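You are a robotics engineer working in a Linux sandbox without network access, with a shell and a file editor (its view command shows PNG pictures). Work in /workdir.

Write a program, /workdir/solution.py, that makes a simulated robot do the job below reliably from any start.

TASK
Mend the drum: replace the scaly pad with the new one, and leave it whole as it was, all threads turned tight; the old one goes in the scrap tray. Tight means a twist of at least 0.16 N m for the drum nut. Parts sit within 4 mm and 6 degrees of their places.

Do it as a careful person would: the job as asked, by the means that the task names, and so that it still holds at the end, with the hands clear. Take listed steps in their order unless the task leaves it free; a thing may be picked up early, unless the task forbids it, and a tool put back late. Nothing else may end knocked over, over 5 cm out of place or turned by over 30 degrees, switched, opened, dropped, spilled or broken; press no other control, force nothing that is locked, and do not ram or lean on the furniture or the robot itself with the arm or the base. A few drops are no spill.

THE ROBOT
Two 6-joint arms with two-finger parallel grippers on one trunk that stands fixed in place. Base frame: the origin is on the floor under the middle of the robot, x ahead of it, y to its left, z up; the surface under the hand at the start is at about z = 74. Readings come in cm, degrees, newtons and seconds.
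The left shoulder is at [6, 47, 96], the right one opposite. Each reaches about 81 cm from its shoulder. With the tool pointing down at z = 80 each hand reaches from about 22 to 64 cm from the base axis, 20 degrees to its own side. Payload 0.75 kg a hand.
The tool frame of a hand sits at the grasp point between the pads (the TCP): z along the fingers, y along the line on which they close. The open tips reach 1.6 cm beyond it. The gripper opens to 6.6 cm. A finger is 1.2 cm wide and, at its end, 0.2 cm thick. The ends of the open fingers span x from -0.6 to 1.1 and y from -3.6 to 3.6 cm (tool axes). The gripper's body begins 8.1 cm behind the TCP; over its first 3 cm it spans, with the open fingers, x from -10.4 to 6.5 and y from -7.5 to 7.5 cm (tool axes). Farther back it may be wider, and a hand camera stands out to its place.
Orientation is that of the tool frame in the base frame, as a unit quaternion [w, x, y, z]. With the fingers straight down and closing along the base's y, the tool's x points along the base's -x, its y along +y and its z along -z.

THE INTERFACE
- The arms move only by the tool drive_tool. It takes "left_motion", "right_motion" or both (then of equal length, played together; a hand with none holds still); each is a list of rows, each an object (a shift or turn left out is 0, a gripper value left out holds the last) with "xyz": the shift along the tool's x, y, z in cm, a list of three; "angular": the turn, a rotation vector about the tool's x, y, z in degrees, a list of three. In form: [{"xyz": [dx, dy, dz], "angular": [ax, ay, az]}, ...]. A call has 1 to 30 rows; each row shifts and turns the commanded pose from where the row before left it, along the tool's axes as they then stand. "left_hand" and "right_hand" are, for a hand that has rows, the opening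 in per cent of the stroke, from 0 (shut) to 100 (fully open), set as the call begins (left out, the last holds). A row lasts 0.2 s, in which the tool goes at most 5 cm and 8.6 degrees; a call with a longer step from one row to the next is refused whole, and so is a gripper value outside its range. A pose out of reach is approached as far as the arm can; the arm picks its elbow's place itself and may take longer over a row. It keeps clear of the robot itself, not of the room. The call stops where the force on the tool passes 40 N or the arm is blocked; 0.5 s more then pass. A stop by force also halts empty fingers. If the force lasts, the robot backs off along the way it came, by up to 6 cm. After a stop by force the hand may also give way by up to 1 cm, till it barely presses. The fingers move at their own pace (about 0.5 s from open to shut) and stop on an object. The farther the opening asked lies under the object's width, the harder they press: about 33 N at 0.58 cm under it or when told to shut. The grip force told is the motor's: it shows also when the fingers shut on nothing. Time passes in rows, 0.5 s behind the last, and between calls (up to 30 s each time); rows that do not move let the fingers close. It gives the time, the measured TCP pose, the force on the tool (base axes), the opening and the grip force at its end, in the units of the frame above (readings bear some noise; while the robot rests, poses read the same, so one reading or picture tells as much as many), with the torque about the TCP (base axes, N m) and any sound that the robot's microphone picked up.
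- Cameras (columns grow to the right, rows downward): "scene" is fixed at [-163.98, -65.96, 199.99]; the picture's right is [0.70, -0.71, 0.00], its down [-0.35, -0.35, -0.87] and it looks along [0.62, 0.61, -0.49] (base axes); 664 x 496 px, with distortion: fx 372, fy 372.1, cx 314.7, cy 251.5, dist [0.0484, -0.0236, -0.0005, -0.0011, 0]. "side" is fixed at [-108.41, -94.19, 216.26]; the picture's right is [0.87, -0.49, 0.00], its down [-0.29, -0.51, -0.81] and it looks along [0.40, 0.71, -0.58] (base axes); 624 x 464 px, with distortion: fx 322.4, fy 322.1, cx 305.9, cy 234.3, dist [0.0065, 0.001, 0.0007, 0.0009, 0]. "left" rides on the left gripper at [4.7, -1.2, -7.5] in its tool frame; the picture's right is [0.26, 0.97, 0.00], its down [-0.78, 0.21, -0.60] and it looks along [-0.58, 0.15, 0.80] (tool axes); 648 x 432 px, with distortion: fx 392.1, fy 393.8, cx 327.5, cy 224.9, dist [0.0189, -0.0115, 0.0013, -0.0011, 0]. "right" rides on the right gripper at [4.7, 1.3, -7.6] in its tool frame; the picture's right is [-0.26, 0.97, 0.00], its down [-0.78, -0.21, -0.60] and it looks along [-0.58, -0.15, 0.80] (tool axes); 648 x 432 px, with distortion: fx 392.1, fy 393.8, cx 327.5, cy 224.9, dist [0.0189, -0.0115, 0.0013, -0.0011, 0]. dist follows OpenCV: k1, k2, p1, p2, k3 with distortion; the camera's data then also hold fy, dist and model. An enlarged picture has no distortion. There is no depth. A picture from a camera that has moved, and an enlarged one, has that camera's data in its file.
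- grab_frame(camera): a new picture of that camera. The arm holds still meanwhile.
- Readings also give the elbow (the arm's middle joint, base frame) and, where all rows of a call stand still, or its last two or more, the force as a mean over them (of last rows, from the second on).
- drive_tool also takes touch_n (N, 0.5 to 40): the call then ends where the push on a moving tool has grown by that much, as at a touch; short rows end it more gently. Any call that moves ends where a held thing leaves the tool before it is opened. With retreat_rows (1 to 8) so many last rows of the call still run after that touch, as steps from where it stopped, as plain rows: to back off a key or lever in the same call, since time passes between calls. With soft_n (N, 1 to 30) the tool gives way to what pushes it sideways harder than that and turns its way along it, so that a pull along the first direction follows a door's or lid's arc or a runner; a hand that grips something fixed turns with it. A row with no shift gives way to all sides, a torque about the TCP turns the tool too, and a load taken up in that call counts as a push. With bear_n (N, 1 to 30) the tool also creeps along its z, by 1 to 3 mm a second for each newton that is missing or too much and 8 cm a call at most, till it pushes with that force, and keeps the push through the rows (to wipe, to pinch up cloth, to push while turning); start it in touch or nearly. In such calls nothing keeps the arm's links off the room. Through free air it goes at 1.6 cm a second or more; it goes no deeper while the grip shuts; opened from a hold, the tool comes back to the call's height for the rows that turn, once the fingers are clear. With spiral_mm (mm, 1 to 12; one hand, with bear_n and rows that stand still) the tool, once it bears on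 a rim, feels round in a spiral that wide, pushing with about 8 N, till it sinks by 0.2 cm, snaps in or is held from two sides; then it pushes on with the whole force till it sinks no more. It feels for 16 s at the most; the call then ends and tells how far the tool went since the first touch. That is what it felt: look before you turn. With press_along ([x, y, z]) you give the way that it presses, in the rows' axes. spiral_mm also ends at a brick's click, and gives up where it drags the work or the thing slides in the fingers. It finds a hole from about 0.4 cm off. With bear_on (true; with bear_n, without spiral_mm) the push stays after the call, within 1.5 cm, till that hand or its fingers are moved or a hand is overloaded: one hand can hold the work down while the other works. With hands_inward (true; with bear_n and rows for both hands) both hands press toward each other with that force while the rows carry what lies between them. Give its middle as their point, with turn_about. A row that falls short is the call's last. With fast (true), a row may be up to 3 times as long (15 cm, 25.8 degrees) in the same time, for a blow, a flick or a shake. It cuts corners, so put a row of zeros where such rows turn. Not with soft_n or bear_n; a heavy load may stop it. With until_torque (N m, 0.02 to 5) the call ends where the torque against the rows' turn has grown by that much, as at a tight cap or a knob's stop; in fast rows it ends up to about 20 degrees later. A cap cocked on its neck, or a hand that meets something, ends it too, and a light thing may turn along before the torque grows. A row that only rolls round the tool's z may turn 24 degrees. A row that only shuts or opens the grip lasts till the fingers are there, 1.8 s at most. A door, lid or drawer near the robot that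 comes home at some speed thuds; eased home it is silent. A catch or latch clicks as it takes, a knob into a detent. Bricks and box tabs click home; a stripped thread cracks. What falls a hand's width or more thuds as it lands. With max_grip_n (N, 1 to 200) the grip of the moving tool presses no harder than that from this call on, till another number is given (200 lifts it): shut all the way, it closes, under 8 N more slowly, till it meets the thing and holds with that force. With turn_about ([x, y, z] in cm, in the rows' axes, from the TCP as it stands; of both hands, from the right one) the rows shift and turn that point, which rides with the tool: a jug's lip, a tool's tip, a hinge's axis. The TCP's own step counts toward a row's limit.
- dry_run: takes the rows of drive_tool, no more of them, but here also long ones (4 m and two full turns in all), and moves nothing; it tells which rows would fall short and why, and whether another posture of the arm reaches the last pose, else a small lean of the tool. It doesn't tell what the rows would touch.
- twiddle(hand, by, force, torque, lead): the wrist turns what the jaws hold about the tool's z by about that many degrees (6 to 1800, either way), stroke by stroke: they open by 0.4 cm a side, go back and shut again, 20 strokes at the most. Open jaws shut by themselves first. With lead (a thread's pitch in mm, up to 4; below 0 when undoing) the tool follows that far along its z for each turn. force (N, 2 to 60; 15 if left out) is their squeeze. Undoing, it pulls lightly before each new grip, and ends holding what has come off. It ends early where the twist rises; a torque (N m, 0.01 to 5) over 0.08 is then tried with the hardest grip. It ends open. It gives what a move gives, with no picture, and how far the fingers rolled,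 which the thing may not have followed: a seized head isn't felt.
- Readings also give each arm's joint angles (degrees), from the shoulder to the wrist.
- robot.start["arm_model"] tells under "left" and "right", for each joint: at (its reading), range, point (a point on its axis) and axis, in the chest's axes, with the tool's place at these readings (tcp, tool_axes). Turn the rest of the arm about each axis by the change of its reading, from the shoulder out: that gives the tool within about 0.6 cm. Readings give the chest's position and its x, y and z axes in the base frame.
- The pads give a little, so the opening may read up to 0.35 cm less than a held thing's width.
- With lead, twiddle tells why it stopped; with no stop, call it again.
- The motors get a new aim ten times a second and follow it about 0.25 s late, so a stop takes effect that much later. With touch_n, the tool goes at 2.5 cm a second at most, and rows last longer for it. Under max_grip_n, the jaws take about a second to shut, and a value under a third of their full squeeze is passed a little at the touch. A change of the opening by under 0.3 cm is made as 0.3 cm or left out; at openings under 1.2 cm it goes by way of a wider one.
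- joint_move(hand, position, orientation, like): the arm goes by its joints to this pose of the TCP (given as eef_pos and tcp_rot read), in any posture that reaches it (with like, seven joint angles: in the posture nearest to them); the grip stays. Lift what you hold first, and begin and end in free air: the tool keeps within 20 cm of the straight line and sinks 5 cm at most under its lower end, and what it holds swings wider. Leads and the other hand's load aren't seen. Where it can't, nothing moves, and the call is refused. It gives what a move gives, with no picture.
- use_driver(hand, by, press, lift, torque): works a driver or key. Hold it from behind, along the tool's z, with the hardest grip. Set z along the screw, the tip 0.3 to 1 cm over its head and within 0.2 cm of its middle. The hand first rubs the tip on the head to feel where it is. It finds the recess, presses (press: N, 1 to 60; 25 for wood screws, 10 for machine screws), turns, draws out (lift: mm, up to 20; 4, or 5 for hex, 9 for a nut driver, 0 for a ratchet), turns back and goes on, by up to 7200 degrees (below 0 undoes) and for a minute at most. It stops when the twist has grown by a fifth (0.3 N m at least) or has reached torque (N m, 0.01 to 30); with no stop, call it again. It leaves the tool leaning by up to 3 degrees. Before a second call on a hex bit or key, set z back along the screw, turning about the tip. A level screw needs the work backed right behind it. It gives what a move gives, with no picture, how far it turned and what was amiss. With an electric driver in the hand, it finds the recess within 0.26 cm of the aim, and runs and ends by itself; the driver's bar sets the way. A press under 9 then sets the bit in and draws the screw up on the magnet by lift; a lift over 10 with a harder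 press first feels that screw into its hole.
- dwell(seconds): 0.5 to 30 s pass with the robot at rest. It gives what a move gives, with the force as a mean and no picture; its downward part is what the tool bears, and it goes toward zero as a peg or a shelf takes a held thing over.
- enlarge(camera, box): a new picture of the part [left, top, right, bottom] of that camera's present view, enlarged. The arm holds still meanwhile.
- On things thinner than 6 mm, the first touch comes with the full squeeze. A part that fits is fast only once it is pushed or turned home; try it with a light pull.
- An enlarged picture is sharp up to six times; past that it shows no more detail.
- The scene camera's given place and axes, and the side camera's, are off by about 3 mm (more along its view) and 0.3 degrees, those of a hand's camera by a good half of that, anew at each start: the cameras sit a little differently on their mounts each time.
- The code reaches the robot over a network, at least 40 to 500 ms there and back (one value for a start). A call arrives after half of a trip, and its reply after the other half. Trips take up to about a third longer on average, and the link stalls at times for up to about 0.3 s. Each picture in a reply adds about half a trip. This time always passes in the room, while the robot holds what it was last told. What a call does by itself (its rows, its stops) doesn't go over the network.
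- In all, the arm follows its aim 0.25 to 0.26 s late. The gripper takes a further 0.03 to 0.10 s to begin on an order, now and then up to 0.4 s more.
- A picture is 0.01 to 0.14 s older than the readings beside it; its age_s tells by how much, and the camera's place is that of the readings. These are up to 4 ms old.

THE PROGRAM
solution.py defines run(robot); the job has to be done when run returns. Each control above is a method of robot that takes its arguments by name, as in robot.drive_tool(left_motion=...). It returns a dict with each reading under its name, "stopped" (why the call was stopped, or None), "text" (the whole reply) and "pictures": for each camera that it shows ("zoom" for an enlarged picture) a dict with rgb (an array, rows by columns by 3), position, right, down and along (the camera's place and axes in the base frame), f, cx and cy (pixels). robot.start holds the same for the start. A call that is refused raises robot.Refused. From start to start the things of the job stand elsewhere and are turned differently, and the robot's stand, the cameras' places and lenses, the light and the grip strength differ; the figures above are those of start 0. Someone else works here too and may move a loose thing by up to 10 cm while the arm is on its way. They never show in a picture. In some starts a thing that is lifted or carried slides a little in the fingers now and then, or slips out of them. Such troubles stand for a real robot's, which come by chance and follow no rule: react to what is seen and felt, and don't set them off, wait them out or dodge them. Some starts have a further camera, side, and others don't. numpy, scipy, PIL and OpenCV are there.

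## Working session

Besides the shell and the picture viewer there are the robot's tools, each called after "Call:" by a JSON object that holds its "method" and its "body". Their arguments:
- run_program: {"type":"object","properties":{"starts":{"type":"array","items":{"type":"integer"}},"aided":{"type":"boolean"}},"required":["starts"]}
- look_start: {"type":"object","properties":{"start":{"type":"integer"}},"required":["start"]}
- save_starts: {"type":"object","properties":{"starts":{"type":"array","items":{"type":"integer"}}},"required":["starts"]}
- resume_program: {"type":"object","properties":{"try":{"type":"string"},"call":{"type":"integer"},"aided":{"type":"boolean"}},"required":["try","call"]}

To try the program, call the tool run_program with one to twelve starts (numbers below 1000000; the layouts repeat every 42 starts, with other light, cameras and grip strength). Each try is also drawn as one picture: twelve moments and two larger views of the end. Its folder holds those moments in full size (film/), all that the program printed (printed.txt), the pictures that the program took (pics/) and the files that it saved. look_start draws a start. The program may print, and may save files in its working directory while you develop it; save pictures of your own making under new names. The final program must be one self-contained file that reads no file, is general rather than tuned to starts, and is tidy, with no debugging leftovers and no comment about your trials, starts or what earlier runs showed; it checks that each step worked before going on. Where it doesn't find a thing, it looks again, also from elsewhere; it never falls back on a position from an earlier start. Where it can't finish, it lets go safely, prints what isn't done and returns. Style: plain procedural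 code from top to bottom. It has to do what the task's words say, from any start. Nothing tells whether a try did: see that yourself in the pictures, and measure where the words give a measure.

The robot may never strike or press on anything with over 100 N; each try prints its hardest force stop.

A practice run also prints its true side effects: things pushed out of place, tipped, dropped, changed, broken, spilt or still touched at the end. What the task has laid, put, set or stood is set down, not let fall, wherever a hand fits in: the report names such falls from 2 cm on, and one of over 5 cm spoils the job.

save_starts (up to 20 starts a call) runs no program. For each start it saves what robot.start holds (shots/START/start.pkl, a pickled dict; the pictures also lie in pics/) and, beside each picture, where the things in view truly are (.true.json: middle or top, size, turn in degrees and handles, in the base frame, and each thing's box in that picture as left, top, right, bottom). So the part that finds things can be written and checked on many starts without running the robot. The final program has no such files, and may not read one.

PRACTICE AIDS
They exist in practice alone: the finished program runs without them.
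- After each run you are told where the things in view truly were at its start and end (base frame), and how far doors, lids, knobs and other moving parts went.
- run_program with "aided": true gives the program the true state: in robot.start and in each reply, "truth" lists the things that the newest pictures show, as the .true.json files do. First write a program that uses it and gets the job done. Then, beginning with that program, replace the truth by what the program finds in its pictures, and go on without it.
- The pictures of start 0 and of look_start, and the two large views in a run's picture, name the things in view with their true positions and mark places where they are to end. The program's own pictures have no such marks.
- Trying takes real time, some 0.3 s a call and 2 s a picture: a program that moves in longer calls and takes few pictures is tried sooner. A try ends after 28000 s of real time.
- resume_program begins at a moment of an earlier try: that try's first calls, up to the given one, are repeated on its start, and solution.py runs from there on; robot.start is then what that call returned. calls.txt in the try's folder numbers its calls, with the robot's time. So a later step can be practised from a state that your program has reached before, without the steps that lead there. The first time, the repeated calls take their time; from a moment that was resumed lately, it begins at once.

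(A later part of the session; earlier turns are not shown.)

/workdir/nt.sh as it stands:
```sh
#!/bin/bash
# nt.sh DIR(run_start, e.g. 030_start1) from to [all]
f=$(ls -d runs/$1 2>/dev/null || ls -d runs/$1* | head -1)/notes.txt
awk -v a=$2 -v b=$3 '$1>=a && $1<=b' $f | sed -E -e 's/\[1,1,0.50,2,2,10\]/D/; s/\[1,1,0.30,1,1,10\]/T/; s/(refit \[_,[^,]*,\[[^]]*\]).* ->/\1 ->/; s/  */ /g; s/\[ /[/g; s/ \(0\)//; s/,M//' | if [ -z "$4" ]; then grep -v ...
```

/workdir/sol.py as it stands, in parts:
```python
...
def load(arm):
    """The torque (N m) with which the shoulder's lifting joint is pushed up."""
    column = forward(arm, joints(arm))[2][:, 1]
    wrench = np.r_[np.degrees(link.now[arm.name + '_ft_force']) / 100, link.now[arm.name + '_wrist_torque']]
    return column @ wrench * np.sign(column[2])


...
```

```bash
cd /workdir && sed -n 345,450p sol.py; cat src/f_parts.py
```

```text
    bottom = pose(arm)[0][2] - depth
    for _ in range(30):
        if not heave(arm, -.3) or load(arm) > limit:
            break
        if pose(arm)[0][2] < bottom:
            return True
    return False


def ease(arm, rise=0.):
    """Take the pressure off whatever the tool bears on, and rise by so much."""
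    top = pose(arm)[0][2] + rise
    for _ in range(20):
        if load(arm) < .3 * TOUCH and (not rise or pose(arm)[0][2] > top):
            break
        heave(arm, .5)


def reach(arm, p, rot, step=3., **options):
    """Travel to a pose; it is trouble if the arm doesn't get there."""
    for _ in range(2):
        travel(arm, p, rot, step, **options)
        there, axes = pose(arm)
        if np.linalg.norm(there - p) < 1.6 and np.linalg.norm(turn_vector(axes @ rot.T)) < 7:
            return
        if link.now['stopped']:
            raise Trouble('the %s arm was stopped on its way to %s' % (arm.name, np.round(p)))
    raise OutOfReach('the %s arm could not get to %s' % (arm.name, np.round(p)))


def go_over(arm, p, rot, **options):
    """Go to a pose by way of a height that clears the drum."""
    here, axes = pose(arm)
    far = np.linalg.norm((p - here)[:2]) > 12
    height = max(CARRY if far else min(here[2], p[2]), p[2] if p[2] < CARRY else CARRY)
    if here[2] < height - 1.5:
        reach(arm, at_height(here, height), axes)
    if p[2] < height - 1.5:
        reach(arm, at_height(p, height), rot)
    reach(arm, p, rot, **options)


def rest(arm):
    yaw = -20 * arm.side
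    go_over(arm, at_height(arm.shoulder + 32 * heading(yaw), TABLE + 36), pointing(yaw, 0), opening=STROKE)


# ---------------------------------------------------------------- pictures

def camera_axes(picture):
    return Rotation.from_matrix(np.stack([picture['right'], picture['down'], picture['along']], 1)).as_matrix()


def project(view, points):
    local = (points - view.eye) @ view.axes
    depth = np.maximum(local[..., 2], .5)
    x, y = local[..., 0] / depth, local[..., 1] / depth
    k1, k2, p1, p2, k3 = view.dist
    r2 = np.minimum(x * x + y * y, 1.5)
    gain = 1 + r2 * (k1 + r2 * (k2 + r2 * k3))
    x, y = x * gain + 2 * p1 * x * y + p2 * (r2 + 2 * x * x), y * gain + p1 * (r2 + 2 * y * y) + 2 * p2 * x * y
    return np.stack([x, y], -1) * view.focal + view.centre


def new_view(picture, eye, axes):
    image = 16 * np.sqrt(picture['rgb'].astype(np.float32))
    slope = np.linalg.norm(cv2.Sobel(cv2.GaussianBlur(image, (0, 0), 1.), cv2.CV_32F, 1, 0) / 8, axis=2)
    covered = np.ones(image.shape[:2], np.uint8)
    covered[3:-3, 3:-3] = 0
    return SimpleNamespace(image=image, grain=max(.5, float(np.median(slope))), covered=covered, eye=eye, axes=axes,
                           focal=np.array([picture['f'], picture.get('fy', picture['f'])]),
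                           centre=np.array([picture['cx'], picture['cy']]), dist=picture.get('dist', np.zeros(5)))


def cover(view, points, margin):
    """Mark the part of the picture that lies behind a convex body."""
    hull = cv2.convexHull(np.clip(project(view, points), -5000, 5000).astype(np.int32))
    cv2.fillConvexPoly(view.covered, hull, 1)
    cv2.polylines(view.covered, [hull], True, 1, 2 * margin)


def finger_edges(arm):
    closed = (STROKE - link.now[arm.name + '_opening']) / 2
    return (FINGERS + np.array([[[0, closed, 0]], [[0, -closed, 0]]])) * [1, -arm.side, 1]


def view_of(arm, picture):
    p, rot = pose(arm)
    view = new_view(picture, p + rot @ arm.eye, rot @ arm.eye_axes)
    view.q, view.tcp, view.rot = joints(arm), p, rot
    for finger in finger_edges(arm):
        ends = [finger[1] + 3.5 * (finger[0] - finger[1]), finger[2] + 2.6 * (finger[3] - finger[2])]
        cover(view, p + np.vstack([finger, ends]) @ rot.T, 4)
    return view


def look(arm):
    return view_of(arm, link.robot.grab_frame(camera=arm.name)['pictures'][arm.name])


def blurred(view):
    """The view at a third of its size, for things that are too near to match their model to the pixel."""
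    small = SimpleNamespace(**vars(view))
    small.image = cv2.resize(view.image, None, fx=1 / 3, fy=1 / 3, interpolation=cv2.INTER_AREA)
    small.covered = np.uint8(cv2.resize(255 * view.covered, small.image.shape[1::-1], interpolation=cv2.INTER_AREA) > 0)
    small.focal, small.centre = view.focal / 3, (view.centre - 1) / 3


# ---------------------------------------------------------------- handling the wheel and the small parts

def on_axle(arm, z):
    """The point of the drum's axis at the height z, by this arm's last sight of the drum."""
    return arm.drum + (z - WHEEL.seat) * UP


def off_axle(arm, point):
    return np.linalg.norm((point - arm.drum)[:2])


def working(arm, place, swing=0):
    return pointing(bearing(arm, place) + swing, PITCH)


def note_drum(arm, wheel):
    """Take the axle's place, at the height of its thread, from a close sight of the wheel."""
    arm.drum = wheel.p + 5.5 * (wheel.rot[:, 2] - UP)


def see_on_axle(arm, part):
    """Measure the drum from close above. Gives the wheel if the part is on the axle, else None."""
    shape = stack([], ORDER[1:ORDER.index(part) + 1])
    for attempt in range(3):
        go_over(arm, on_axle(arm, PIN_TOP + 5 + 3 * attempt), working(arm, arm.drum), opening=STROKE)
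        view = look(arm)
        wheel = locate(view, WHEEL, arm.drum, 2.5, ON_DRUM, shape)
        if wheel and abs(wheel.p[2] - WHEEL.seat) < 1:
            note_drum(arm, wheel)
            foot = on_axle(arm, part.seat + NUT_RUN / 2 * (part is NUT))
            return wheel if part is WHEEL or has_colour(view, part, foot) else None
    if part is not WHEEL:
        raise Trouble('the drum could not be measured')


def hover(arm, part, foot, rot):
    """Stand with the open fingers just over a part."""
    p = foot + (part.pinch + 1.5) * UP - rot @ PINCH
    reach(arm, p, rot, 1.5, opening=part.width + 2)
    settle(arm, p, rot, .2, .5, 3)


def close_on(arm, part, foot, axes=UPRIGHT, by_ends=False):
    """Grip a part across its width or, if that is allowed too, by its ends."""
    p, rot = pose(arm)
    width = grip(arm, 0)
    if abs(width - part.width) > .35 and not (by_ends and abs(width - length(part)) < .35):
        raise Trouble('the fingers did not close on the %s as they should' % part.name)
    arm.holds = SimpleNamespace(part=part, p=rot.T @ (foot - p) * [1, 0, 1], rot=rot.T @ axes, least=width - .6)


def pinch(arm, part, foot, axes, rot):
    """Come down on a part from just over it and grip it."""
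    settle(arm, foot + part.pinch * UP - rot @ PINCH, rot, .08, .12, 8)
    close_on(arm, part, foot, axes)


def see_held(arm, view):
    """Measure how the part sits in the fingers, and mark what it hides in the view."""
    held = arm.holds
    shifts = [view.rot @ [x, 0, z] for x in (-.3, 0, .3) for z in (-.3, 0, .3, .6)]
    found = refit(view, held.part, view.tcp + view.rot @ held.p, view.rot @ held.rot, IN_HAND, shifts)
    if found:
        held.p, held.rot = view.rot.T @ (found.p - view.tcp), view.rot.T @ found.rot
    cover(view, view.tcp + (held.p + rims(held.part) @ held.rot.T) @ view.rot.T, 5)


def carrying(arm, foot):
    """The tool's pose at which the held part stands upright with its foot at the given place."""
    rot = working(arm, foot)
    rot = turn(np.degrees(np.cross(rot @ arm.holds.rot[:, 2], UP))) @ rot
    return foot - rot @ arm.holds.p, rot


def slide(arm, p, rot):
    """Go straight up or down in short steps, as along the axle. False if something is in the way."""
    start = pose(arm)[0][2]
    for z in np.linspace(start, p[2], int(np.ceil(abs(p[2] - start) / 1.4)) + 1)[1:]:
        travel(arm, at_height(p, z), rot, .7)
        settle(arm, at_height(p, z), rot, .15, .5, 2)
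        if abs(load(arm)) > 2.5 * TOUCH:
            return False
    return True


def go_up(arm, height):
    p, rot = pose(arm)
    reach(arm, p + height * UP, rot, 1.)


def open_on(arm, gap):
    """Open the fingers by so much."""
    part = arm.holds.part
    part.place, arm.holds = held_foot(arm), None
    grip(arm, part.width + gap)


def let_go(arm):
    ease(arm)
    open_on(arm, 2)
    go_up(arm, 4)


def see_wheel_below(arm):
    """With a part in the hand, measure that part and the wheel under it."""
    view, part = look(arm), arm.holds.part
    see_held(arm, view)
    return part is not WHEEL and locate(view, WHEEL, arm.drum, 1.5, ON_DRUM, stack([], ORDER[1:ORDER.index(part)]))


def lift_off(arm):
    """Draw the held part up off the axle."""
    part = arm.holds.part
    foot = at_height(arm.drum, PIN_TOP - part.mouth + .8)
    p, rot = pose(arm)
    if part is NUT:
        slide(arm, p + 1.2 * UP, rot)
        wheel = see_wheel_below(arm)
        if wheel and wheel.p[2] > arm.drum[2] + .55:
            slide(arm, p, rot)
            raise Trouble('the nut is still on its thread')
    if not slide(arm, at_height(p, (foot - rot @ arm.holds.p)[2]), rot):
        raise Trouble('the %s sticks on the axle' % part.name)
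    reach(arm, *carrying(arm, at_height(foot, PIN_TOP + 3.5)))
    see_held(arm, look(arm))


def set_down(arm):
    """Stand the held part on its place on the table."""
    part = arm.holds.part
    go_over(arm, *carrying(arm, part.home + 4 * UP))
    see_held(arm, look(arm))
    reach(arm, *carrying(arm, part.home + 1.2 * UP), 1.)
    if dive(arm, 2.5):
        raise Trouble('the %s did not meet the table' % part.name)
    let_go(arm)


def off_board(arm, points):
    """How far points lie beside the kit's board; below 0 they are over it."""
    return (np.abs((points - arm.drum)[..., :2] - BOARD_MIDDLE) - BOARD_HALF).max(-1)


def off_tray(points):
    return (np.abs(points - OLD_PAD.home)[..., :2] - TRAY_HALF).max(-1)


def obstacles(arm, points, taken):
    """For the robot's stand and each thing on the table but the one to be taken: how far the points lie
    beside it, and how far above it."""
    rounds = [(arm.drum, 7, WHEEL.seat), (arm.drum, 1.5, PIN_TOP)]
    rounds += [(thing.place, thing.face[0], thing.place[2] + thing.face[1])
               for thing in ORDER + [PAD, OLD_PAD] if thing is not taken and off_axle(arm, thing.place) > 2]
    bodies = [(np.linalg.norm((points - centre)[:, :2], axis=1) - radius, top) for centre, radius, top in rounds]
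    bodies += [(points[:, 0] - STAND[0], STAND[1]), (off_board(arm, points), BOARD),
               (off_tray(points) if off_tray(taken.place) > 0 else -.4 - off_tray(points), BOARD + 3.5)]
    return [(beside, points[:, 2] - top) for beside, top in bodies]


def clearance(arm, taken, p, rot):
    """How far the hand's body at this pose stays off all obstacles."""
    return min(np.maximum(beside, above).min() for beside, above in obstacles(arm, p + BODY @ rot.T, taken))


def finger_room(arm, taken, p, rot):
    """How far the fingers at this pose, opened for a part, stay beside all that stands higher than they do."""
    points = np.array([(x, side * (taken.width / 2 + 1 + y), z) for side in (-1, 1) for x, y, z in FINGER])
    return min(beside[above < -.2].min(initial=9) for beside, above in obstacles(arm, p + points @ rot.T, taken))


def clear_way(arm, part):
    """Tool axes with which a standing part can be picked up in the usual way. None if there is no room for that."""
    for swing in (0, 30, -30, 60, -60, 90):
        rot = working(arm, part.place, swing)
        p = part.place + part.pinch * UP - rot @ PINCH
        if off_axle(arm, part.place) > 12 and min(clearance(arm, part, p, rot), finger_room(arm, part, p, rot)) > 1:
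            return rot


def pick_up(arm, part):
    """Find a part that is off the drum, stand it up on a free place if need be, and lift it."""
    again = False
    for _ in range(10):
        if part.fallen or clear_way(arm, part) is None:
            found = hunt(arm, part)
            part.place = found.p
            part.fallen = again or found.rot[2, 2] < .8 or clear_way(arm, part) is None
            again = not part.fallen
            if part.fallen:
                rescue(arm, part, found)
                continue
        view = view_from(arm, part.place + part.face[1] * UP, PITCH, 13 + part.face[0])
        found = locate(view, part, part.place, 3)
        if not found or np.linalg.norm(found.p - part.place) > 1.2:
            part.place, part.fallen = found.p if found else part.place, not found
            continue
        part.place = found.p
        rot = clear_way(arm, part)
        if rot is None:
            continue
        hover(arm, part, found.p, rot)
        if refit(look(arm), part, found.p, found.rot, ON_TABLE, []):
            pinch(arm, part, found.p, found.rot, rot)
            reach(arm, *carrying(arm, part.place + 4 * UP), 1.)
            see_held(arm, look(arm))
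            return
    raise Trouble('the %s could not be picked up' % part.name)


def thread_on(arm):
    """Get the hole of the held part over the axle's tip."""
    part = arm.holds.part
    for number, shift in enumerate(ROUND_ABOUT):
        if number % 5 == 0:
            go_over(arm, *carrying(arm, on_axle(arm, PIN_TOP + 3.5)))
            wheel = see_wheel_below(arm)
            if wheel:
                note_drum(arm, wheel)
            reach(arm, *carrying(arm, on_axle(arm, PIN_TOP - part.mouth + 1.)), 1.)
        aim = on_axle(arm, PIN_TOP - part.mouth + .4) + part.catch * turn(bearing(arm, arm.drum) * UP) @ shift
        settle(arm, *carrying(arm, aim), .05, .2, 8)
        if dive(arm, held_foot(arm)[2] - aim[2] + 1.):
            return
        ease(arm, aim[2] - held_foot(arm)[2] + .1)
    raise Trouble('the %s did not go onto the axle' % part.name)


def put_on(arm, height):
    """Thread the held part onto the axle and work it down till its foot rests at that height."""
    thread_on(arm)
    for shift in ROUND_ABOUT[:10]:
        rest_at = on_axle(arm, height) + .15 * shift
        settle(arm, *carrying(arm, at_height(rest_at, held_foot(arm)[2])), .07, .4, 3)
        if held_foot(arm)[2] < rest_at[2] + 1 or slide(arm, *carrying(arm, rest_at + .5 * UP)):
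            dive(arm, 1.5)
        if held_foot(arm)[2] < rest_at[2] - .7:
            break
        if held_foot(arm)[2] < rest_at[2] + .45:
            return
        ease(arm, .2)
    raise Trouble('the %s does not come to rest on its seat' % arm.holds.part.name)
```

```bash
cd /workdir && grep -l "left the tool" runs/*/notes.txt | while read f; do echo $f $(grep -c "left the tool" $f); done; ./nt.sh 058_start8 140 215 all | cut -c1-220
```

```text
runs/028_start0/notes.txt 1
runs/030_start2/notes.txt 1
runs/032_start10/notes.txt 1
runs/032_start11/notes.txt 1
runs/032_start7/notes.txt 1
runs/032_start8/notes.txt 1
runs/032_start9/notes.txt 1
runs/034_start10/notes.txt 2
runs/034_start11/notes.txt 1
runs/034_start7/notes.txt 2
runs/034_start8/notes.txt 1
runs/035_start11/notes.txt 1
runs/035_start18/notes.txt 1
runs/035_start21/notes.txt 1
runs/035_start8/notes.txt 1
runs/036_start11/notes.txt 1
runs/036_start23/notes.txt 2
runs/036_start26/notes.txt 1
runs/036_start27/notes.txt 1
runs/036_start28/notes.txt 1
runs/036_start30/notes.txt 1
runs/036_start32/notes.txt 1
runs/039_start38/notes.txt 1
runs/041_start37/notes.txt 1
runs/042_start145/notes.txt 2
runs/042_start33/notes.txt 1
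runs/042_start35/notes.txt 1
runs/042_start36/notes.txt 1
runs/042_start37/notes.txt 1
runs/043_start36/notes.txt 1
runs/044_start36/notes.txt 1
runs/045_start33/notes.txt 1
runs/046_start26/notes.txt 1
runs/046_start35/notes.txt 1
runs/046_start47/notes.txt 3
runs/047_start35/notes.txt 1
runs/047_start36/notes.txt 1
runs/047_start53/notes.txt 2
runs/047_start54/notes.txt 2
runs/049_start61/notes.txt 2
runs/049_start63/notes.txt 1
runs/049_start65/notes.txt 1
runs/049_start66/notes.txt 1
runs/054_start72/notes.txt 2
runs/055_start75/notes.txt 1
runs/055_start77/notes.txt 1
runs/055_start79/notes.txt 1
runs/055_start81/notes.txt 2
runs/055_start87/notes.txt 1
runs/056_start2/notes.txt 1
runs/056_start4/notes.txt 1
runs/056_start5/notes.txt 1
runs/056_start7/notes.txt 2
runs/058_start6/notes.txt 1
runs/058_start7/notes.txt 1
runs/058_start8/notes.txt 3
 140 236.9 roll [left,299.88] -> True (1) j5 149 twist 0.03 load 1.0 [41.71 4.08 94.65]
 143 241.1 settle [left,[41.6 4.01 94.86],0.12,0.20,6] -> True (3) miss [-0.04 -0.05 -0.05] [-0.1 0.1 -0.2]
 144 242.7 grip [left,0] -> 2.88 (1) 32.60
 145 246.3 roll [left,-300,0.12] -> True (1) j5 -151 twist -0.04 load -0.2 [41.6 3.88 95.12]
 146 247.9 grip [left,4.38] -> 4.40 (1) 0.00
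 147 251.3 roll [left,301.10] -> True (1) j5 149 twist 0.04 load -0.7 [41.5 3.88 95.25]
 153 259.8 settle [left,[41.6 4.01 94.93],0.12,0.20,6] -> True (6) miss [-0.04 -0.08 -0.09] [-0.2 -0.1 -0.2]
 154 261.4 grip [left,0] -> 2.70 (1) 33.50
 155 264.8 roll [left,-300,0.12] -> True (1) j5 -150 twist 0.02 load -0.4 [41.65 3.86 95.82]
 156 266.4 grip [left,4.38] -> 4.40 (1) 0.20
 157 269.9 roll [left,300.82] -> True (1) j5 149 twist 0.04 load -1.0 [41.64 3.89 95.65]
 160 274.5 settle [left,[41.6 4.01 94.93],0.12,0.20,6] -> True (3) miss [-0.03 0.09 -0.13] [0.3 -0.2 0.1]
 161 276.1 grip [left,0] -> 2.86 (1) 33.00
 162 276.1 !! ['stopped in row 10 (left hand): the held thing left the tool; the commanded pose is now the measured one']
 162 279.4 x roll Trouble('the drum nut slipped out of the fingers')
 162 279.4 x unscrew Trouble('the drum nut slipped out of the fingers')
 162 279.4 x park Trouble('the drum nut slipped out of the fingers')
 162 279.4 > free_hand [left]
 163 281.4 travel [left,[42.65 4.87 102. ],2.00] -> True (1) miss [-0.64 0.69 -0.61] [-0. 0.3 -0.1]
 163 281.4 free_hand -> None (1) 
 163 281.4 > park [left,drum nut]
 163 281.4 > choose_places [left,[end wheel,thrust collar,drum nut]]
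 164 285.1 travel [left,[35.58 45.02 104.44],3.00] -> True (1) miss [-0.18 0.09 0.05] [-1. -0.4 0.4]
 166 287.4 travel [left,[33.83 57.22 104.44],3.00] -> True (1) miss [-0.02 0.07 -0.44] [-0.6 0.4 -0. ]
 167 287.4 choose_places -> None (4) 
 167 287.4 > see_on_axle [left,drum nut]
 168 292.3 travel [left,[41.6 4.01 100.63],3.00] -> True (1) miss [-0.37 -0.14 -0.94] [1.6 -0.2 -0.3]
 169 292.3 locate [_,end wheel,[41.6 4.01 88.63],2.50,D,_] -> <[40.89 4.84 88.6 ] t[0. -0.1] seen 0.44 sup 0.95> end wheel [40.8, 4.9, 90.0] t0
 169 292.3 see_on_axle -> <[40.89 4.84 88.6 ] t[0. -0.1] seen 0.44 sup 0.95> (2) 
 169 292.3 > unscrew [left]
 169 292.3 > nut_rise [left]
 170 294.1 travel [left,[37.69 7.73 100.54],3.00] -> True (1) miss [-0.01 -0.1 0. ] [0.1 0.4 -0.1]
 171 294.1 locate [_,end wheel,[40.89 4.82 88.6 ],2,D,_] -> <[41.08 4.73 88.73] t[0.2 0. ] seen 0.83 sup 0.90> end wheel [40.8, 4.9, 90.0] t0
 171 294.1 nut_rise -> 0.73 (2) 
 172 296.3 travel [left,[40.89 4.82 96.73],1.50] -> True (1) miss [0.35 0.21 0.23] [-0.2 -0.4 -0.1]
 173 297.6 travel [left,[40.89 4.82 95.13],1.00] -> True (1) miss [0.17 -0.08 -0.01] [-0.2 -0.1 0.5]
 174 299.9 roll [left,152.41] -> True (1) j5 149 twist 0.07 load 0.5 [41.02 4.59 94.73]
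 178 305.4 settle [left,[40.89 4.82 94.83],0.12,0.20,6] -> True (4) miss [-0.03 -0.03 -0.13] [0. 0.1 -0.5]
 179 307.0 grip [left,0] -> 2.81 (1) 32.40
 180 307.0 !! ['stopped in row 5 (left hand): the held thing left the tool; the commanded pose is now the measured one']
 180 309.1 x roll Trouble('the drum nut slipped out of the fingers')
 180 309.1 x unscrew Trouble('the drum nut slipped out of the fingers')
 180 309.1 x park Trouble('the drum nut slipped out of the fingers')
 180 309.1 > free_hand [left]
 181 310.7 travel [left,[42.12 5.96 102. ],2.00] -> True (1) miss [0.06 -0.01 -0.2 ] [0. -0. -0.6]
 181 310.7 free_hand -> None (1) 
 181 310.7 > park [left,drum nut]
 181 310.7 > choose_places [left,[end wheel,thrust collar,drum nut]]
 182 314.7 travel [left,[35.62 45.8 104.44],3.00] -> True (1) miss [-0.47 0.26 0.02] [-0.9 0. 0.1]
 184 317.1 travel [left,[33.55 57.95 104.44],3.00] -> True (1) miss [-0.03 -0.23 -0.27] [-0.6 0.2 0.2]
 185 317.1 choose_places -> None (4) 
 185 317.1 > see_on_axle [left,drum nut]
 186 322.0 travel [left,[40.89 4.82 100.6 ],3.00] -> True (1) miss [0.11 0.08 -0.69] [1.7 -0.1 -0. ]
 187 322.0 locate [_,end wheel,[40.89 4.82 88.6 ],2.50,D,_] -> <[40.95 4.85 88.68] t[-0.1 -0.1] seen 0.55 sup 0.90> end wheel [40.8, 4.9, 90.0] t0
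 187 322.0 see_on_axle -> <[40.95 4.85 88.68] t[-0.1 -0.1] seen 0.55 sup 0.90> (2) 
 187 322.0 > unscrew [left]
 187 322.0 > nut_rise [left]
 188 323.8 travel [left,[37.74 7.75 100.62],3.00] -> True (1) miss [0.16 -0. -0.2 ] [-0.1 0.2 0.2]
 189 323.8 locate [_,end wheel,[40.94 4.84 88.68],2,D,_] -> <[41.07 4.77 88.68] t[0.1 0. ] seen 0.82 sup 0.92> end wheel [40.8, 4.9, 90.0] t0
 189 323.8 nut_rise -> 0.72 (2) 
 190 326.3 travel [left,[40.94 4.84 96.8 ],1.50] -> True (1) miss [-0.07 -0.16 0.03] [-0.1 -0.5 -0.5]
 191 327.8 travel [left,[40.94 4.84 95.2 ],1.00] -> True (1) miss [-0.04 0.19 0.14] [-0.1 0.1 0.4]
 192 330.0 roll [left,152.28] -> True (1) j5 149 twist 0.04 load 0.6 [40.99 4.83 95.23]
 196 335.6 settle [left,[40.94 4.84 94.9 ],0.12,0.20,6] -> True (4) miss [-0.06 0.03 0.11] [-0.5 0.3 -0.4]
 197 337.2 grip [left,0] -> 2.83 (1) 33.20
 198 337.2 !! ['stopped in row 7 (left hand): the held thing left the tool; the commanded pose is now the measured one']
 198 339.4 x roll Trouble('the drum nut slipped out of the fingers')
 198 339.4 x unscrew Trouble('the drum nut slipped out of the fingers')
 198 339.4 x park Trouble('the drum nut slipped out of the fingers')
 198 339.4 > free_hand [left]
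 199 341.1 travel [left,[41.59 6.31 102. ],2.00] -> True (1) miss [-0.02 0.04 -0.19] [0. 0.1 -0.7]
 199 341.1 free_hand -> None (1) 
 199 341.1 > park [left,drum nut]
 199 341.1 > choose_places [left,[end wheel,thrust collar,drum nut]]
 200 344.7 travel [left,[35.62 45.81 104.44],3.00] -> True (1) miss [-0.06 -0.02 0.03] [-1.1 0.1 0. ]
 202 347.1 travel [left,[33.55 57.96 104.44],3.00] -> True (1) miss [-0.13 -0.04 -0.23] [-0.5 0.1 -0. ]
 203 347.1 choose_places -> None (4) 
 203 347.1 > see_on_axle [left,drum nut]
 204 352.0 travel [left,[40.94 4.84 100.68],3.00] -> True (1) miss [0.06 0.32 -0.9 ] [1.6 -0.2 -0.1]
 205 352.0 locate [_,end wheel,[40.94 4.84 88.68],2.50,D,_] -> <[40.93 4.84 88.62] t[0.2 -0.2] seen 0.57 sup 0.92> end wheel [40.8, 4.9, 90.0] t0
 205 352.0 see_on_axle -> <[40.93 4.84 88.62] t[0.2 -0.2] seen 0.57 sup 0.92> (2) 
 205 352.0 > unscrew [left]
 205 352.0 > nut_rise [left]
 206 353.8 travel [left,[37.75 7.73 100.57],3.00] -> True (1) miss [-0.02 -0.08 -0.01] [0.1 0.2 0.1]
 207 353.8 locate [_,end wheel,[40.95 4.83 88.62],2,D,_] -> <[41.06 4.76 88.72] t[0.2 -0. ] seen 0.83 sup 0.92> end wheel [40.8, 4.9, 90.0] t0
 207 353.8 nut_rise -> 0.74 (2) 
 208 356.0 travel [left,[40.95 4.83 96.76],1.50] -> True (1) miss [-0.1 -0.09 0.04] [-0.3 0. -0.3]
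 209 357.2 travel [left,[40.95 4.83 95.16],1.00] -> True (1) miss [0.15 0.01 0.02] [0.2 -0.2 0.3]
 210 359.4 roll [left,152.31] -> True (1) j5 149 twist 0.03 load 0.3 [41.3 4.77 95.15]
 213 363.7 settle [left,[40.95 4.83 94.86],0.12,0.20,6] -> True (3) miss [-0.04 -0.05 0.15] [-0.4 0.4 0.3]
 214 365.3 grip [left,0] -> 2.88 (1) 33.00
 215 368.7 roll [left,-300,0.12] -> True (1) j5 -150 twist -0.06 load -1.2 [40.86 5.03 95.16]
```

```bash
cd /workdir && cat lib.py | head -60; cat > tmp/txt.py <<'E'
import sys,pickle
run=sys.argv[1]; cs=set(map(int,sys.argv[2:]))
f=open('runs/%s/log.pkl'%run,'rb')
while True:
    try: n,name,k,d=pickle.load(f)
    except EOFError: break
    if n in cs:
        print('-----',n,name,{a:(b if 'motion' not in a else (len(b),b[0])) for a,b in k.items()}); print(d['text'][:1500])
E
python3 tmp/txt.py 058_start8 154 155 161 162 179 180 197 198 | grep -v "^right\|chest"
```

```text
import sys, pickle, json
from dev import readlog, sheet, plot, Image
import glob
for f in sorted(glob.glob('/workdir/src/[a-y]_*.py')): exec(compile(open(f).read(), f, 'exec'))
np.set_printoptions(precision=2, suppress=True, linewidth=200)
def decode(p):
    p=dict(p)
    if p['rgb'].ndim<3: p['rgb']=cv2.imdecode(p['rgb'],1)
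    return p
def boot(start):
    link.now=start; A={}
    for h in ('left','right'):
        A[h]=new_arm(h,start); A[h].ok=calibrate_camera(A[h],decode(start['pictures'][h]))
    return A
def frames(d):
    last=None; out={}
    for n,name,k,r in readlog(d):
        if 'left_eef_pos' in r: last=r
        if name=='grab_frame' and k['camera'] in ('left','right'): out[n]=(k['camera'],r['pictures'][k['camera']],last,{t['name']:t for t in r.get('truth',[])})
    return out
def vw(A,fr):
    link.now=fr[2]; return view_of(A[fr[0]],decode(fr[1]))
def overlay(view,items,s=1):
    im=np.clip((view.image/16)**2,0,255); im=255*(im/255)**.75
    im[view.covered>0]=im[view.covered>0]*.7+[25,0,25]; im=cv2.resize(im.astype(np.uint8),None,fx=s,fy=s,interpolation=cv2.INTER_CUBIC)
    for shape,f in items:
        if f is None: continue
        P,T=outline(shape,np.linalg.solve(f.rot,view.eye-f.p),view.focal[0]); P=f.p+P@f.rot.T; T=T@f.rot.T; uv=project(view,P); d,cl,_=find_edges(view,P,T,2)
        for (u,v),dd,c in zip(uv,d,cl):
            if 0<=u<648 and 0<=v<432 and not view.covered[int(v),int(u)]: cv2.circle(im,(int((u+.5)*s),int((v+.5)*s)),1,(0,255,0) if abs(dd)<1 and c>2.5 else (255,0,0),-1)
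    return im
def tiles(ims,labels,cols,scale=1,out='tmp/m.png'):
    T=[]
    for im,l in zip(ims,labels):
        t=cv2.resize(im,None,fx=scale,fy=scale,interpolation=cv2.INTER_AREA); cv2.putText(t,str(l),(4,14),0,.5,(255,255,0),1); T.append(t)
    while len(T)%cols: T.append(T[0]*0)
    Image.fromarray(np.vstack([np.hstack(T[i:i+cols]) for i in range(0,len(T),cols)])).save(out)

def bundle(items,build,x0,sig,names,iters=3,play=(3,3,5)):
    """items: (view,key,fitresult); build(x,key)->shape. Linearised bundle with free poses."""
    x=np.array(x0,float)
    for it in range(iters):
        H=np.diag(1/np.array(sig)**2); g=H@(np.array(x0)-x); rr=[]
        for k,(v,key,f) in enumerate(items):
            sh=build(x,key); f2=fit([v],sh,f.p,getattr(f,'rot0',f.rot),play,(4,3,2,2)); f.p,f.rot,f.support=f2.p,f2.rot,f2.support
            e=np.linalg.solve(f.rot,v.eye-f.p); P,T=outline(sh,e,v.focal[0]); W=f.p+P@f.rot.T
            keep=sample(v.covered,project(v,W)[None],cv2.INTER_NEAREST)[0]==0; P=P[keep];T=T[keep];W=W[keep]
            d,cl,rate=find_edges(v,W,T@f.rot.T,2); Jp=np.hstack([rate,np.radians(np.cross(W-f.p,rate))])
            # parameter derivatives through matching of rims
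            def prims(s): return np.array(list(s.rings)+[(0,0,r,z) for r,a,b in s.solids for z in (a,b)],float)
            Q=prims(sh); rad=np.hypot(P[:,None,0]-Q[None,:,0],P[:,None,1]-Q[None,:,1]); side=T[:,2]>.5
            cost=abs(rad-Q[None,:,2])*10+np.where(side[:,None],.01,1)*abs(P[:,None,2]-Q[None,:,3]); j=cost.argmin(1)
            out=np.c_[(P[:,:2]-Q[j,:2])/Q[j,2:3],0*d]; Jx=[]
            for i in range(len(x)):
                y=x.copy(); y[i]+=1e-3; D=(prims(build(y,key))-Q)[j]/1e-3
                dP=np.c_[D[:,:2],D[:,3]]+out*D[:,2:3]; Jx.append(((dP@f.rot.T)*rate).sum(1))
            Jx=np.array(Jx).T; w=np.clip((cl-2)/3,0,1)/(1+(d/.6)**2)
            A=Jp.T@(w[:,None]*Jp)+np.diag(.6/np.array(play)**2); B=Jp.T@(w[:,None]*Jx); S=np.linalg.solve(A,B)
            H+=Jx.T@(w[:,None]*Jx)-B.T@S; g+=Jx.T@(w*d)-S.T@(Jp.T@(w*d)); rr.append(np.median(abs(d[w>.2])))
        x+=np.linalg.solve(H,g); sd=np.sqrt(np.diag(np.linalg.inv(H)))
----- 154 drive_tool {'left_motion': (3, {}), 'max_grip_n': 200, 'left_hand': 0.0}
clock: 261.4
left_eef_pos: [41.46, 3.95, 94.7]
left_tcp_rot: [-0.012, 0.985, -0.174, 0.007]
left_ft_force: [-0.2, 0.1, 0.0]
left_mean force: [-0.1, -0.03, -0.46]
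left_wrist_torque: [-0.03, -0.03, 0.03]
left_opening: 2.7
left_grip_force: 33.5
left_joint angles: [51.1, 46.9, 0.0, 38.2, -1.6, 95.1, -149.1]
left_elbow: [22.31, 26.8, 112.11]
left joints allow a turn about the tool's z of: [20.0, -320.0]
----- 155 drive_tool {'left_motion': (13, {'xyz': [0, 0, -0.008012820512820514], 'angular': [0, 0, -23.076923076923077]})}
clock: 264.8
left_eef_pos: [41.53, 3.87, 95.64]
left_tcp_rot: [-0.013, 0.763, -0.646, 0.004]
left_ft_force: [0.3, 1.2, -0.5]
left_wrist_torque: [0.1, 0.04, 0.02]
left_opening: 2.7
left_grip_force: 32.3
left_joint angles: [51.1, 46.9, 0.0, 36.4, -1.6, 96.4, 150.4]
left_elbow: [22.31, 26.8, 112.11]
left joints allow a turn about the tool's z of: [320.0, -20.0]
----- 161 drive_tool {'left_motion': (3, {}), 'max_grip_n': 200, 'left_hand': 0.0}
clock: 276.1
left_eef_pos: [41.39, 4.05, 94.57]
left_tcp_rot: [-0.016, 0.985, -0.173, 0.007]
left_ft_force: [-0.1, -0.5, 0.1]
left_mean force: [2.26, -2.85, 2.58]
left_wrist_torque: [-0.13, -0.11, -0.02]
left_opening: 2.86
left_grip_force: 33.0
left_joint angles: [51.2, 46.8, 0.0, 38.7, -2.0, 95.1, -148.9]
left_elbow: [22.32, 26.79, 112.2]
left joints allow a turn about the tool's z of: [20.0, -320.0]
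----- 162 drive_tool {'left_motion': (13, {'xyz': [0, 0, -0.008012820512820514], 'angular': [0, 0, -23.076923076923077]})}
clock: 279.4
left_eef_pos: [42.53, 4.88, 94.84]
left_tcp_rot: [0.019, -0.174, 0.984, 0.014]
left_ft_force: [-2.4, 2.9, -0.7]
left_wrist_torque: [-0.04, -0.03, 0.04]
left_opening: 0.0
left_grip_force: 25.1
left_joint angles: [50.0, 46.9, 0.0, 38.1, -2.7, 95.4, 69.8]
left_elbow: [22.7, 27.1, 112.2]
left joints allow a turn about the tool's z of: [240.0, -100.0]
stopped in row 10 (left hand): the held thing left the tool; the commanded pose is now the measured one
----- 179 drive_tool {'left_motion': (3, {}), 'max_grip_n': 200, 'left_hand': 0.0}
clock: 307.0
left_eef_pos: [40.81, 4.83, 94.55]
left_tcp_rot: [-0.016, 0.983, -0.18, 0.006]
left_ft_force: [4.8, -6.6, 0.1]
left_mean force: [5.47, -7.37, 0.27]
left_wrist_torque: [-0.05, 0.08, -0.02]
left_opening: 2.81
left_grip_force: 32.4
left_joint angles: [51.1, 43.2, 0.0, 45.5, -1.9, 91.9, -149.8]
left_elbow: [21.58, 27.59, 113.81]
left joints allow a turn about the tool's z of: [20.0, -320.0]
----- 180 drive_tool {'left_motion': (13, {'xyz': [0, 0, -0.008012820512820514], 'angular': [0, 0, -23.076923076923077]})}
clock: 309.1
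left_eef_pos: [42.02, 5.97, 94.83]
left_tcp_rot: [-0.006, 0.775, 0.631, 0.023]
left_ft_force: [0.2, 0.5, 0.2]
left_wrist_torque: [-0.04, 0.0, 0.04]
left_opening: 0.0
left_grip_force: 24.9
left_joint angles: [49.7, 43.0, 0.0, 45.2, -2.7, 92.4, -52.2]
left_elbow: [22.1, 28.11, 113.91]
left joints allow a turn about the tool's z of: [120.0, -220.0]
stopped in row 5 (left hand): the held thing left the tool; the commanded pose is now the measured one
----- 197 drive_tool {'left_motion': (3, {}), 'max_grip_n': 200, 'left_hand': 0.0}
clock: 337.2
left_eef_pos: [40.77, 4.88, 94.81]
left_tcp_rot: [-0.009, 0.984, -0.176, 0.004]
left_ft_force: [-3.6, 3.7, 0.5]
left_mean force: [-2.56, 3.38, 0.15]
left_wrist_torque: [-0.02, -0.07, 0.01]
left_opening: 2.83
left_grip_force: 33.2
left_joint angles: [50.8, 42.8, 0.0, 45.6, -1.0, 92.0, -149.5]
left_elbow: [21.61, 27.8, 114.0]
left joints allow a turn about the tool's z of: [20.0, -320.0]
----- 198 drive_tool {'left_motion': (13, {'xyz': [0, 0, -0.008012820512820514], 'angular': [0, 0, -23.076923076923077]})}
clock: 339.4
left_eef_pos: [41.49, 6.33, 94.89]
left_tcp_rot: [-0.015, 0.598, 0.801, 0.019]
left_ft_force: [2.5, -2.9, 2.4]
left_wrist_torque: [0.02, 0.01, 0.03]
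left_opening: 0.0
left_grip_force: 22.2
left_joint angles: [49.6, 42.8, 0.0, 45.5, -1.8, 93.9, -24.1]
left_elbow: [22.1, 28.19, 114.0]
left joints allow a turn about the tool's z of: [150.0, -200.0]
stopped in row 7 (left hand): the held thing left the tool; the commanded pose is now the measured one
```

```bash
cd /workdir && for r in 036 042 046 049 054 055 056 058; do for f in runs/${r}_*/notes.txt; do grep -A2 "left the tool" $f | grep -v "^--" | awk -v f=$f '{print f, $0}' | cut -c1-190 | grep " x \|roll" | head -4; done; done | sed 's/runs.//; s/.notes.txt//' | head -80
```

```text
036_start11  452  618.3    x travel Trouble('the drum nut slipped out of the fingers')
036_start11  452  618.3   x thread_on Trouble('the drum nut slipped out of the fingers')
036_start23  162  237.9   x roll Trouble('the drum nut slipped out of the fingers')
036_start23  162  237.9  x unscrew Trouble('the drum nut slipped out of the fingers')
036_start23  377  516.3   x travel Trouble('the end wheel slipped out of the fingers')
036_start23  377  516.3  x pick_up Trouble('the end wheel slipped out of the fingers')
036_start26  140  232.6   x roll Trouble('the drum nut slipped out of the fingers')
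036_start26  140  232.6  x unscrew Trouble('the drum nut slipped out of the fingers')
036_start27  368  554.2   x travel Trouble('the end wheel slipped out of the fingers')
036_start27  368  554.2  x pick_up Trouble('the end wheel slipped out of the fingers')
036_start28  145  220.9   x roll Trouble('the drum nut slipped out of the fingers')
036_start28  145  220.9  x unscrew Trouble('the drum nut slipped out of the fingers')
036_start30  144  252.0   x roll Trouble('the drum nut slipped out of the fingers')
036_start30  144  252.0  x unscrew Trouble('the drum nut slipped out of the fingers')
036_start32  196  313.3   x travel Trouble('the thrust collar slipped out of the fingers')
036_start32  196  313.3  x set_down Trouble('the thrust collar slipped out of the fingers')
042_start145  248  395.2   x travel Trouble('the end wheel slipped out of the fingers')
042_start145  248  395.2  x set_down Trouble('the end wheel slipped out of the fingers')
042_start145  378  582.7   x travel Trouble('the end wheel slipped out of the fingers')
042_start145  378  582.7  x pick_up Trouble('the end wheel slipped out of the fingers')
042_start33  402  644.9    x travel Trouble('the thrust collar slipped out of the fingers')
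042_start33  402  644.9   x thread_on Trouble('the thrust collar slipped out of the fingers')
042_start35  318  575.4    x settle Trouble('the new pad slipped out of the fingers')
042_start35  318  575.4   x slide Trouble('the new pad slipped out of the fingers')
042_start36  662  886.9    x travel Trouble('the axle bush slipped out of the fingers')
042_start36  662  886.9   x thread_on Trouble('the axle bush slipped out of the fingers')
042_start37  211  304.6   x travel Trouble('the thrust collar slipped out of the fingers')
042_start37  211  304.6  x set_down Trouble('the thrust collar slipped out of the fingers')
046_start26  446  656.1    x travel Trouble('the drum nut slipped out of the fingers')
046_start26  446  656.1   x thread_on Trouble('the drum nut slipped out of the fingers')
046_start35  310  568.3   x travel Trouble('the new pad slipped out of the fingers')
046_start35  310  568.3  x raise_pad Trouble('the new pad slipped out of the fingers')
046_start47  273  490.9    x travel Trouble('the scaly pad slipped out of the fingers')
046_start47  273  490.9   x slide Trouble('the scaly pad slipped out of the fingers')
046_start47  292  532.4    x travel Trouble('the scaly pad slipped out of the fingers')
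046_start47  292  532.4   x slide Trouble('the scaly pad slipped out of the fingers')
049_start61  264  378.4   x travel Trouble('the end wheel slipped out of the fingers')
049_start61  264  378.4  x set_down Trouble('the end wheel slipped out of the fingers')
049_start61  457  628.8    x travel Trouble('the thrust collar slipped out of the fingers')
049_start61  457  628.8   x thread_on Trouble('the thrust collar slipped out of the fingers')
049_start63  402  581.1    x travel Trouble('the thrust collar slipped out of the fingers')
049_start63  402  581.1   x thread_on Trouble('the thrust collar slipped out of the fingers')
049_start65  484  649.0   x travel Trouble('the drum nut slipped out of the fingers')
049_start65  484  649.0  x pick_up Trouble('the drum nut slipped out of the fingers')
049_start66  237  415.3   x travel Trouble('the thrust collar slipped out of the fingers')
049_start66  237  415.3  x set_down Trouble('the thrust collar slipped out of the fingers')
054_start72  168  295.6   x roll Trouble('the drum nut slipped out of the fingers')
054_start72  168  295.6  x unscrew Trouble('the drum nut slipped out of the fingers')
054_start72  363  611.5    x travel Trouble('the new pad slipped out of the fingers')
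054_start72  363  611.5   x slide Trouble('the new pad slipped out of the fingers')
055_start75  169  276.9   x travel Trouble('the drum nut slipped out of the fingers')
055_start75  169  276.9  x set_down Trouble('the drum nut slipped out of the fingers')
055_start77  363  597.0   x travel Trouble('the end wheel slipped out of the fingers')
055_start77  363  597.0  x pick_up Trouble('the end wheel slipped out of the fingers')
055_start79  449  722.4    x travel Trouble('the thrust collar slipped out of the fingers')
055_start79  449  722.4   x thread_on Trouble('the thrust collar slipped out of the fingers')
055_start81  167  271.2    x travel Trouble('the drum nut slipped out of the fingers')
055_start81  167  271.2   x slide Trouble('the drum nut slipped out of the fingers')
055_start81  184  297.9   x roll Trouble('the drum nut slipped out of the fingers')
055_start81  184  297.9  x unscrew Trouble('the drum nut slipped out of the fingers')
055_start87  156  234.9   x roll Trouble('the drum nut slipped out of the fingers')
055_start87  156  234.9  x unscrew Trouble('the drum nut slipped out of the fingers')
056_start2   73  117.2   x travel Trouble('the axle bush slipped out of the fingers')
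056_start2   73  117.2  x set_down Trouble('the axle bush slipped out of the fingers')
056_start4  236  327.9 x travel Trouble('the thrust collar slipped out of the fingers')
056_start5  153  260.8   x roll Trouble('the drum nut slipped out of the fingers')
056_start5  153  260.8  x unscrew Trouble('the drum nut slipped out of the fingers')
056_start7  160  245.4   x roll Trouble('the drum nut slipped out of the fingers')
056_start7  160  245.4  x unscrew Trouble('the drum nut slipped out of the fingers')
056_start7  184  284.6   x roll Trouble('the drum nut slipped out of the fingers')
056_start7  184  284.6  x unscrew Trouble('the drum nut slipped out of the fingers')
058_start6  249  349.4   x roll Trouble('the drum nut slipped out of the fingers')
058_start6  249  349.4  x unscrew Trouble('the drum nut slipped out of the fingers')
058_start7  553  767.4   x travel Trouble('the end wheel slipped out of the fingers')
058_start7  553  767.4  x pick_up Trouble('the end wheel slipped out of the fingers')
058_start8  162  279.4   x roll Trouble('the drum nut slipped out of the fingers')
058_start8  162  279.4  x unscrew Trouble('the drum nut slipped out of the fingers')
058_start8  180  309.1   x roll Trouble('the drum nut slipped out of the fingers')
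058_start8  180  309.1  x unscrew Trouble('the drum nut slipped out of the fingers')
```

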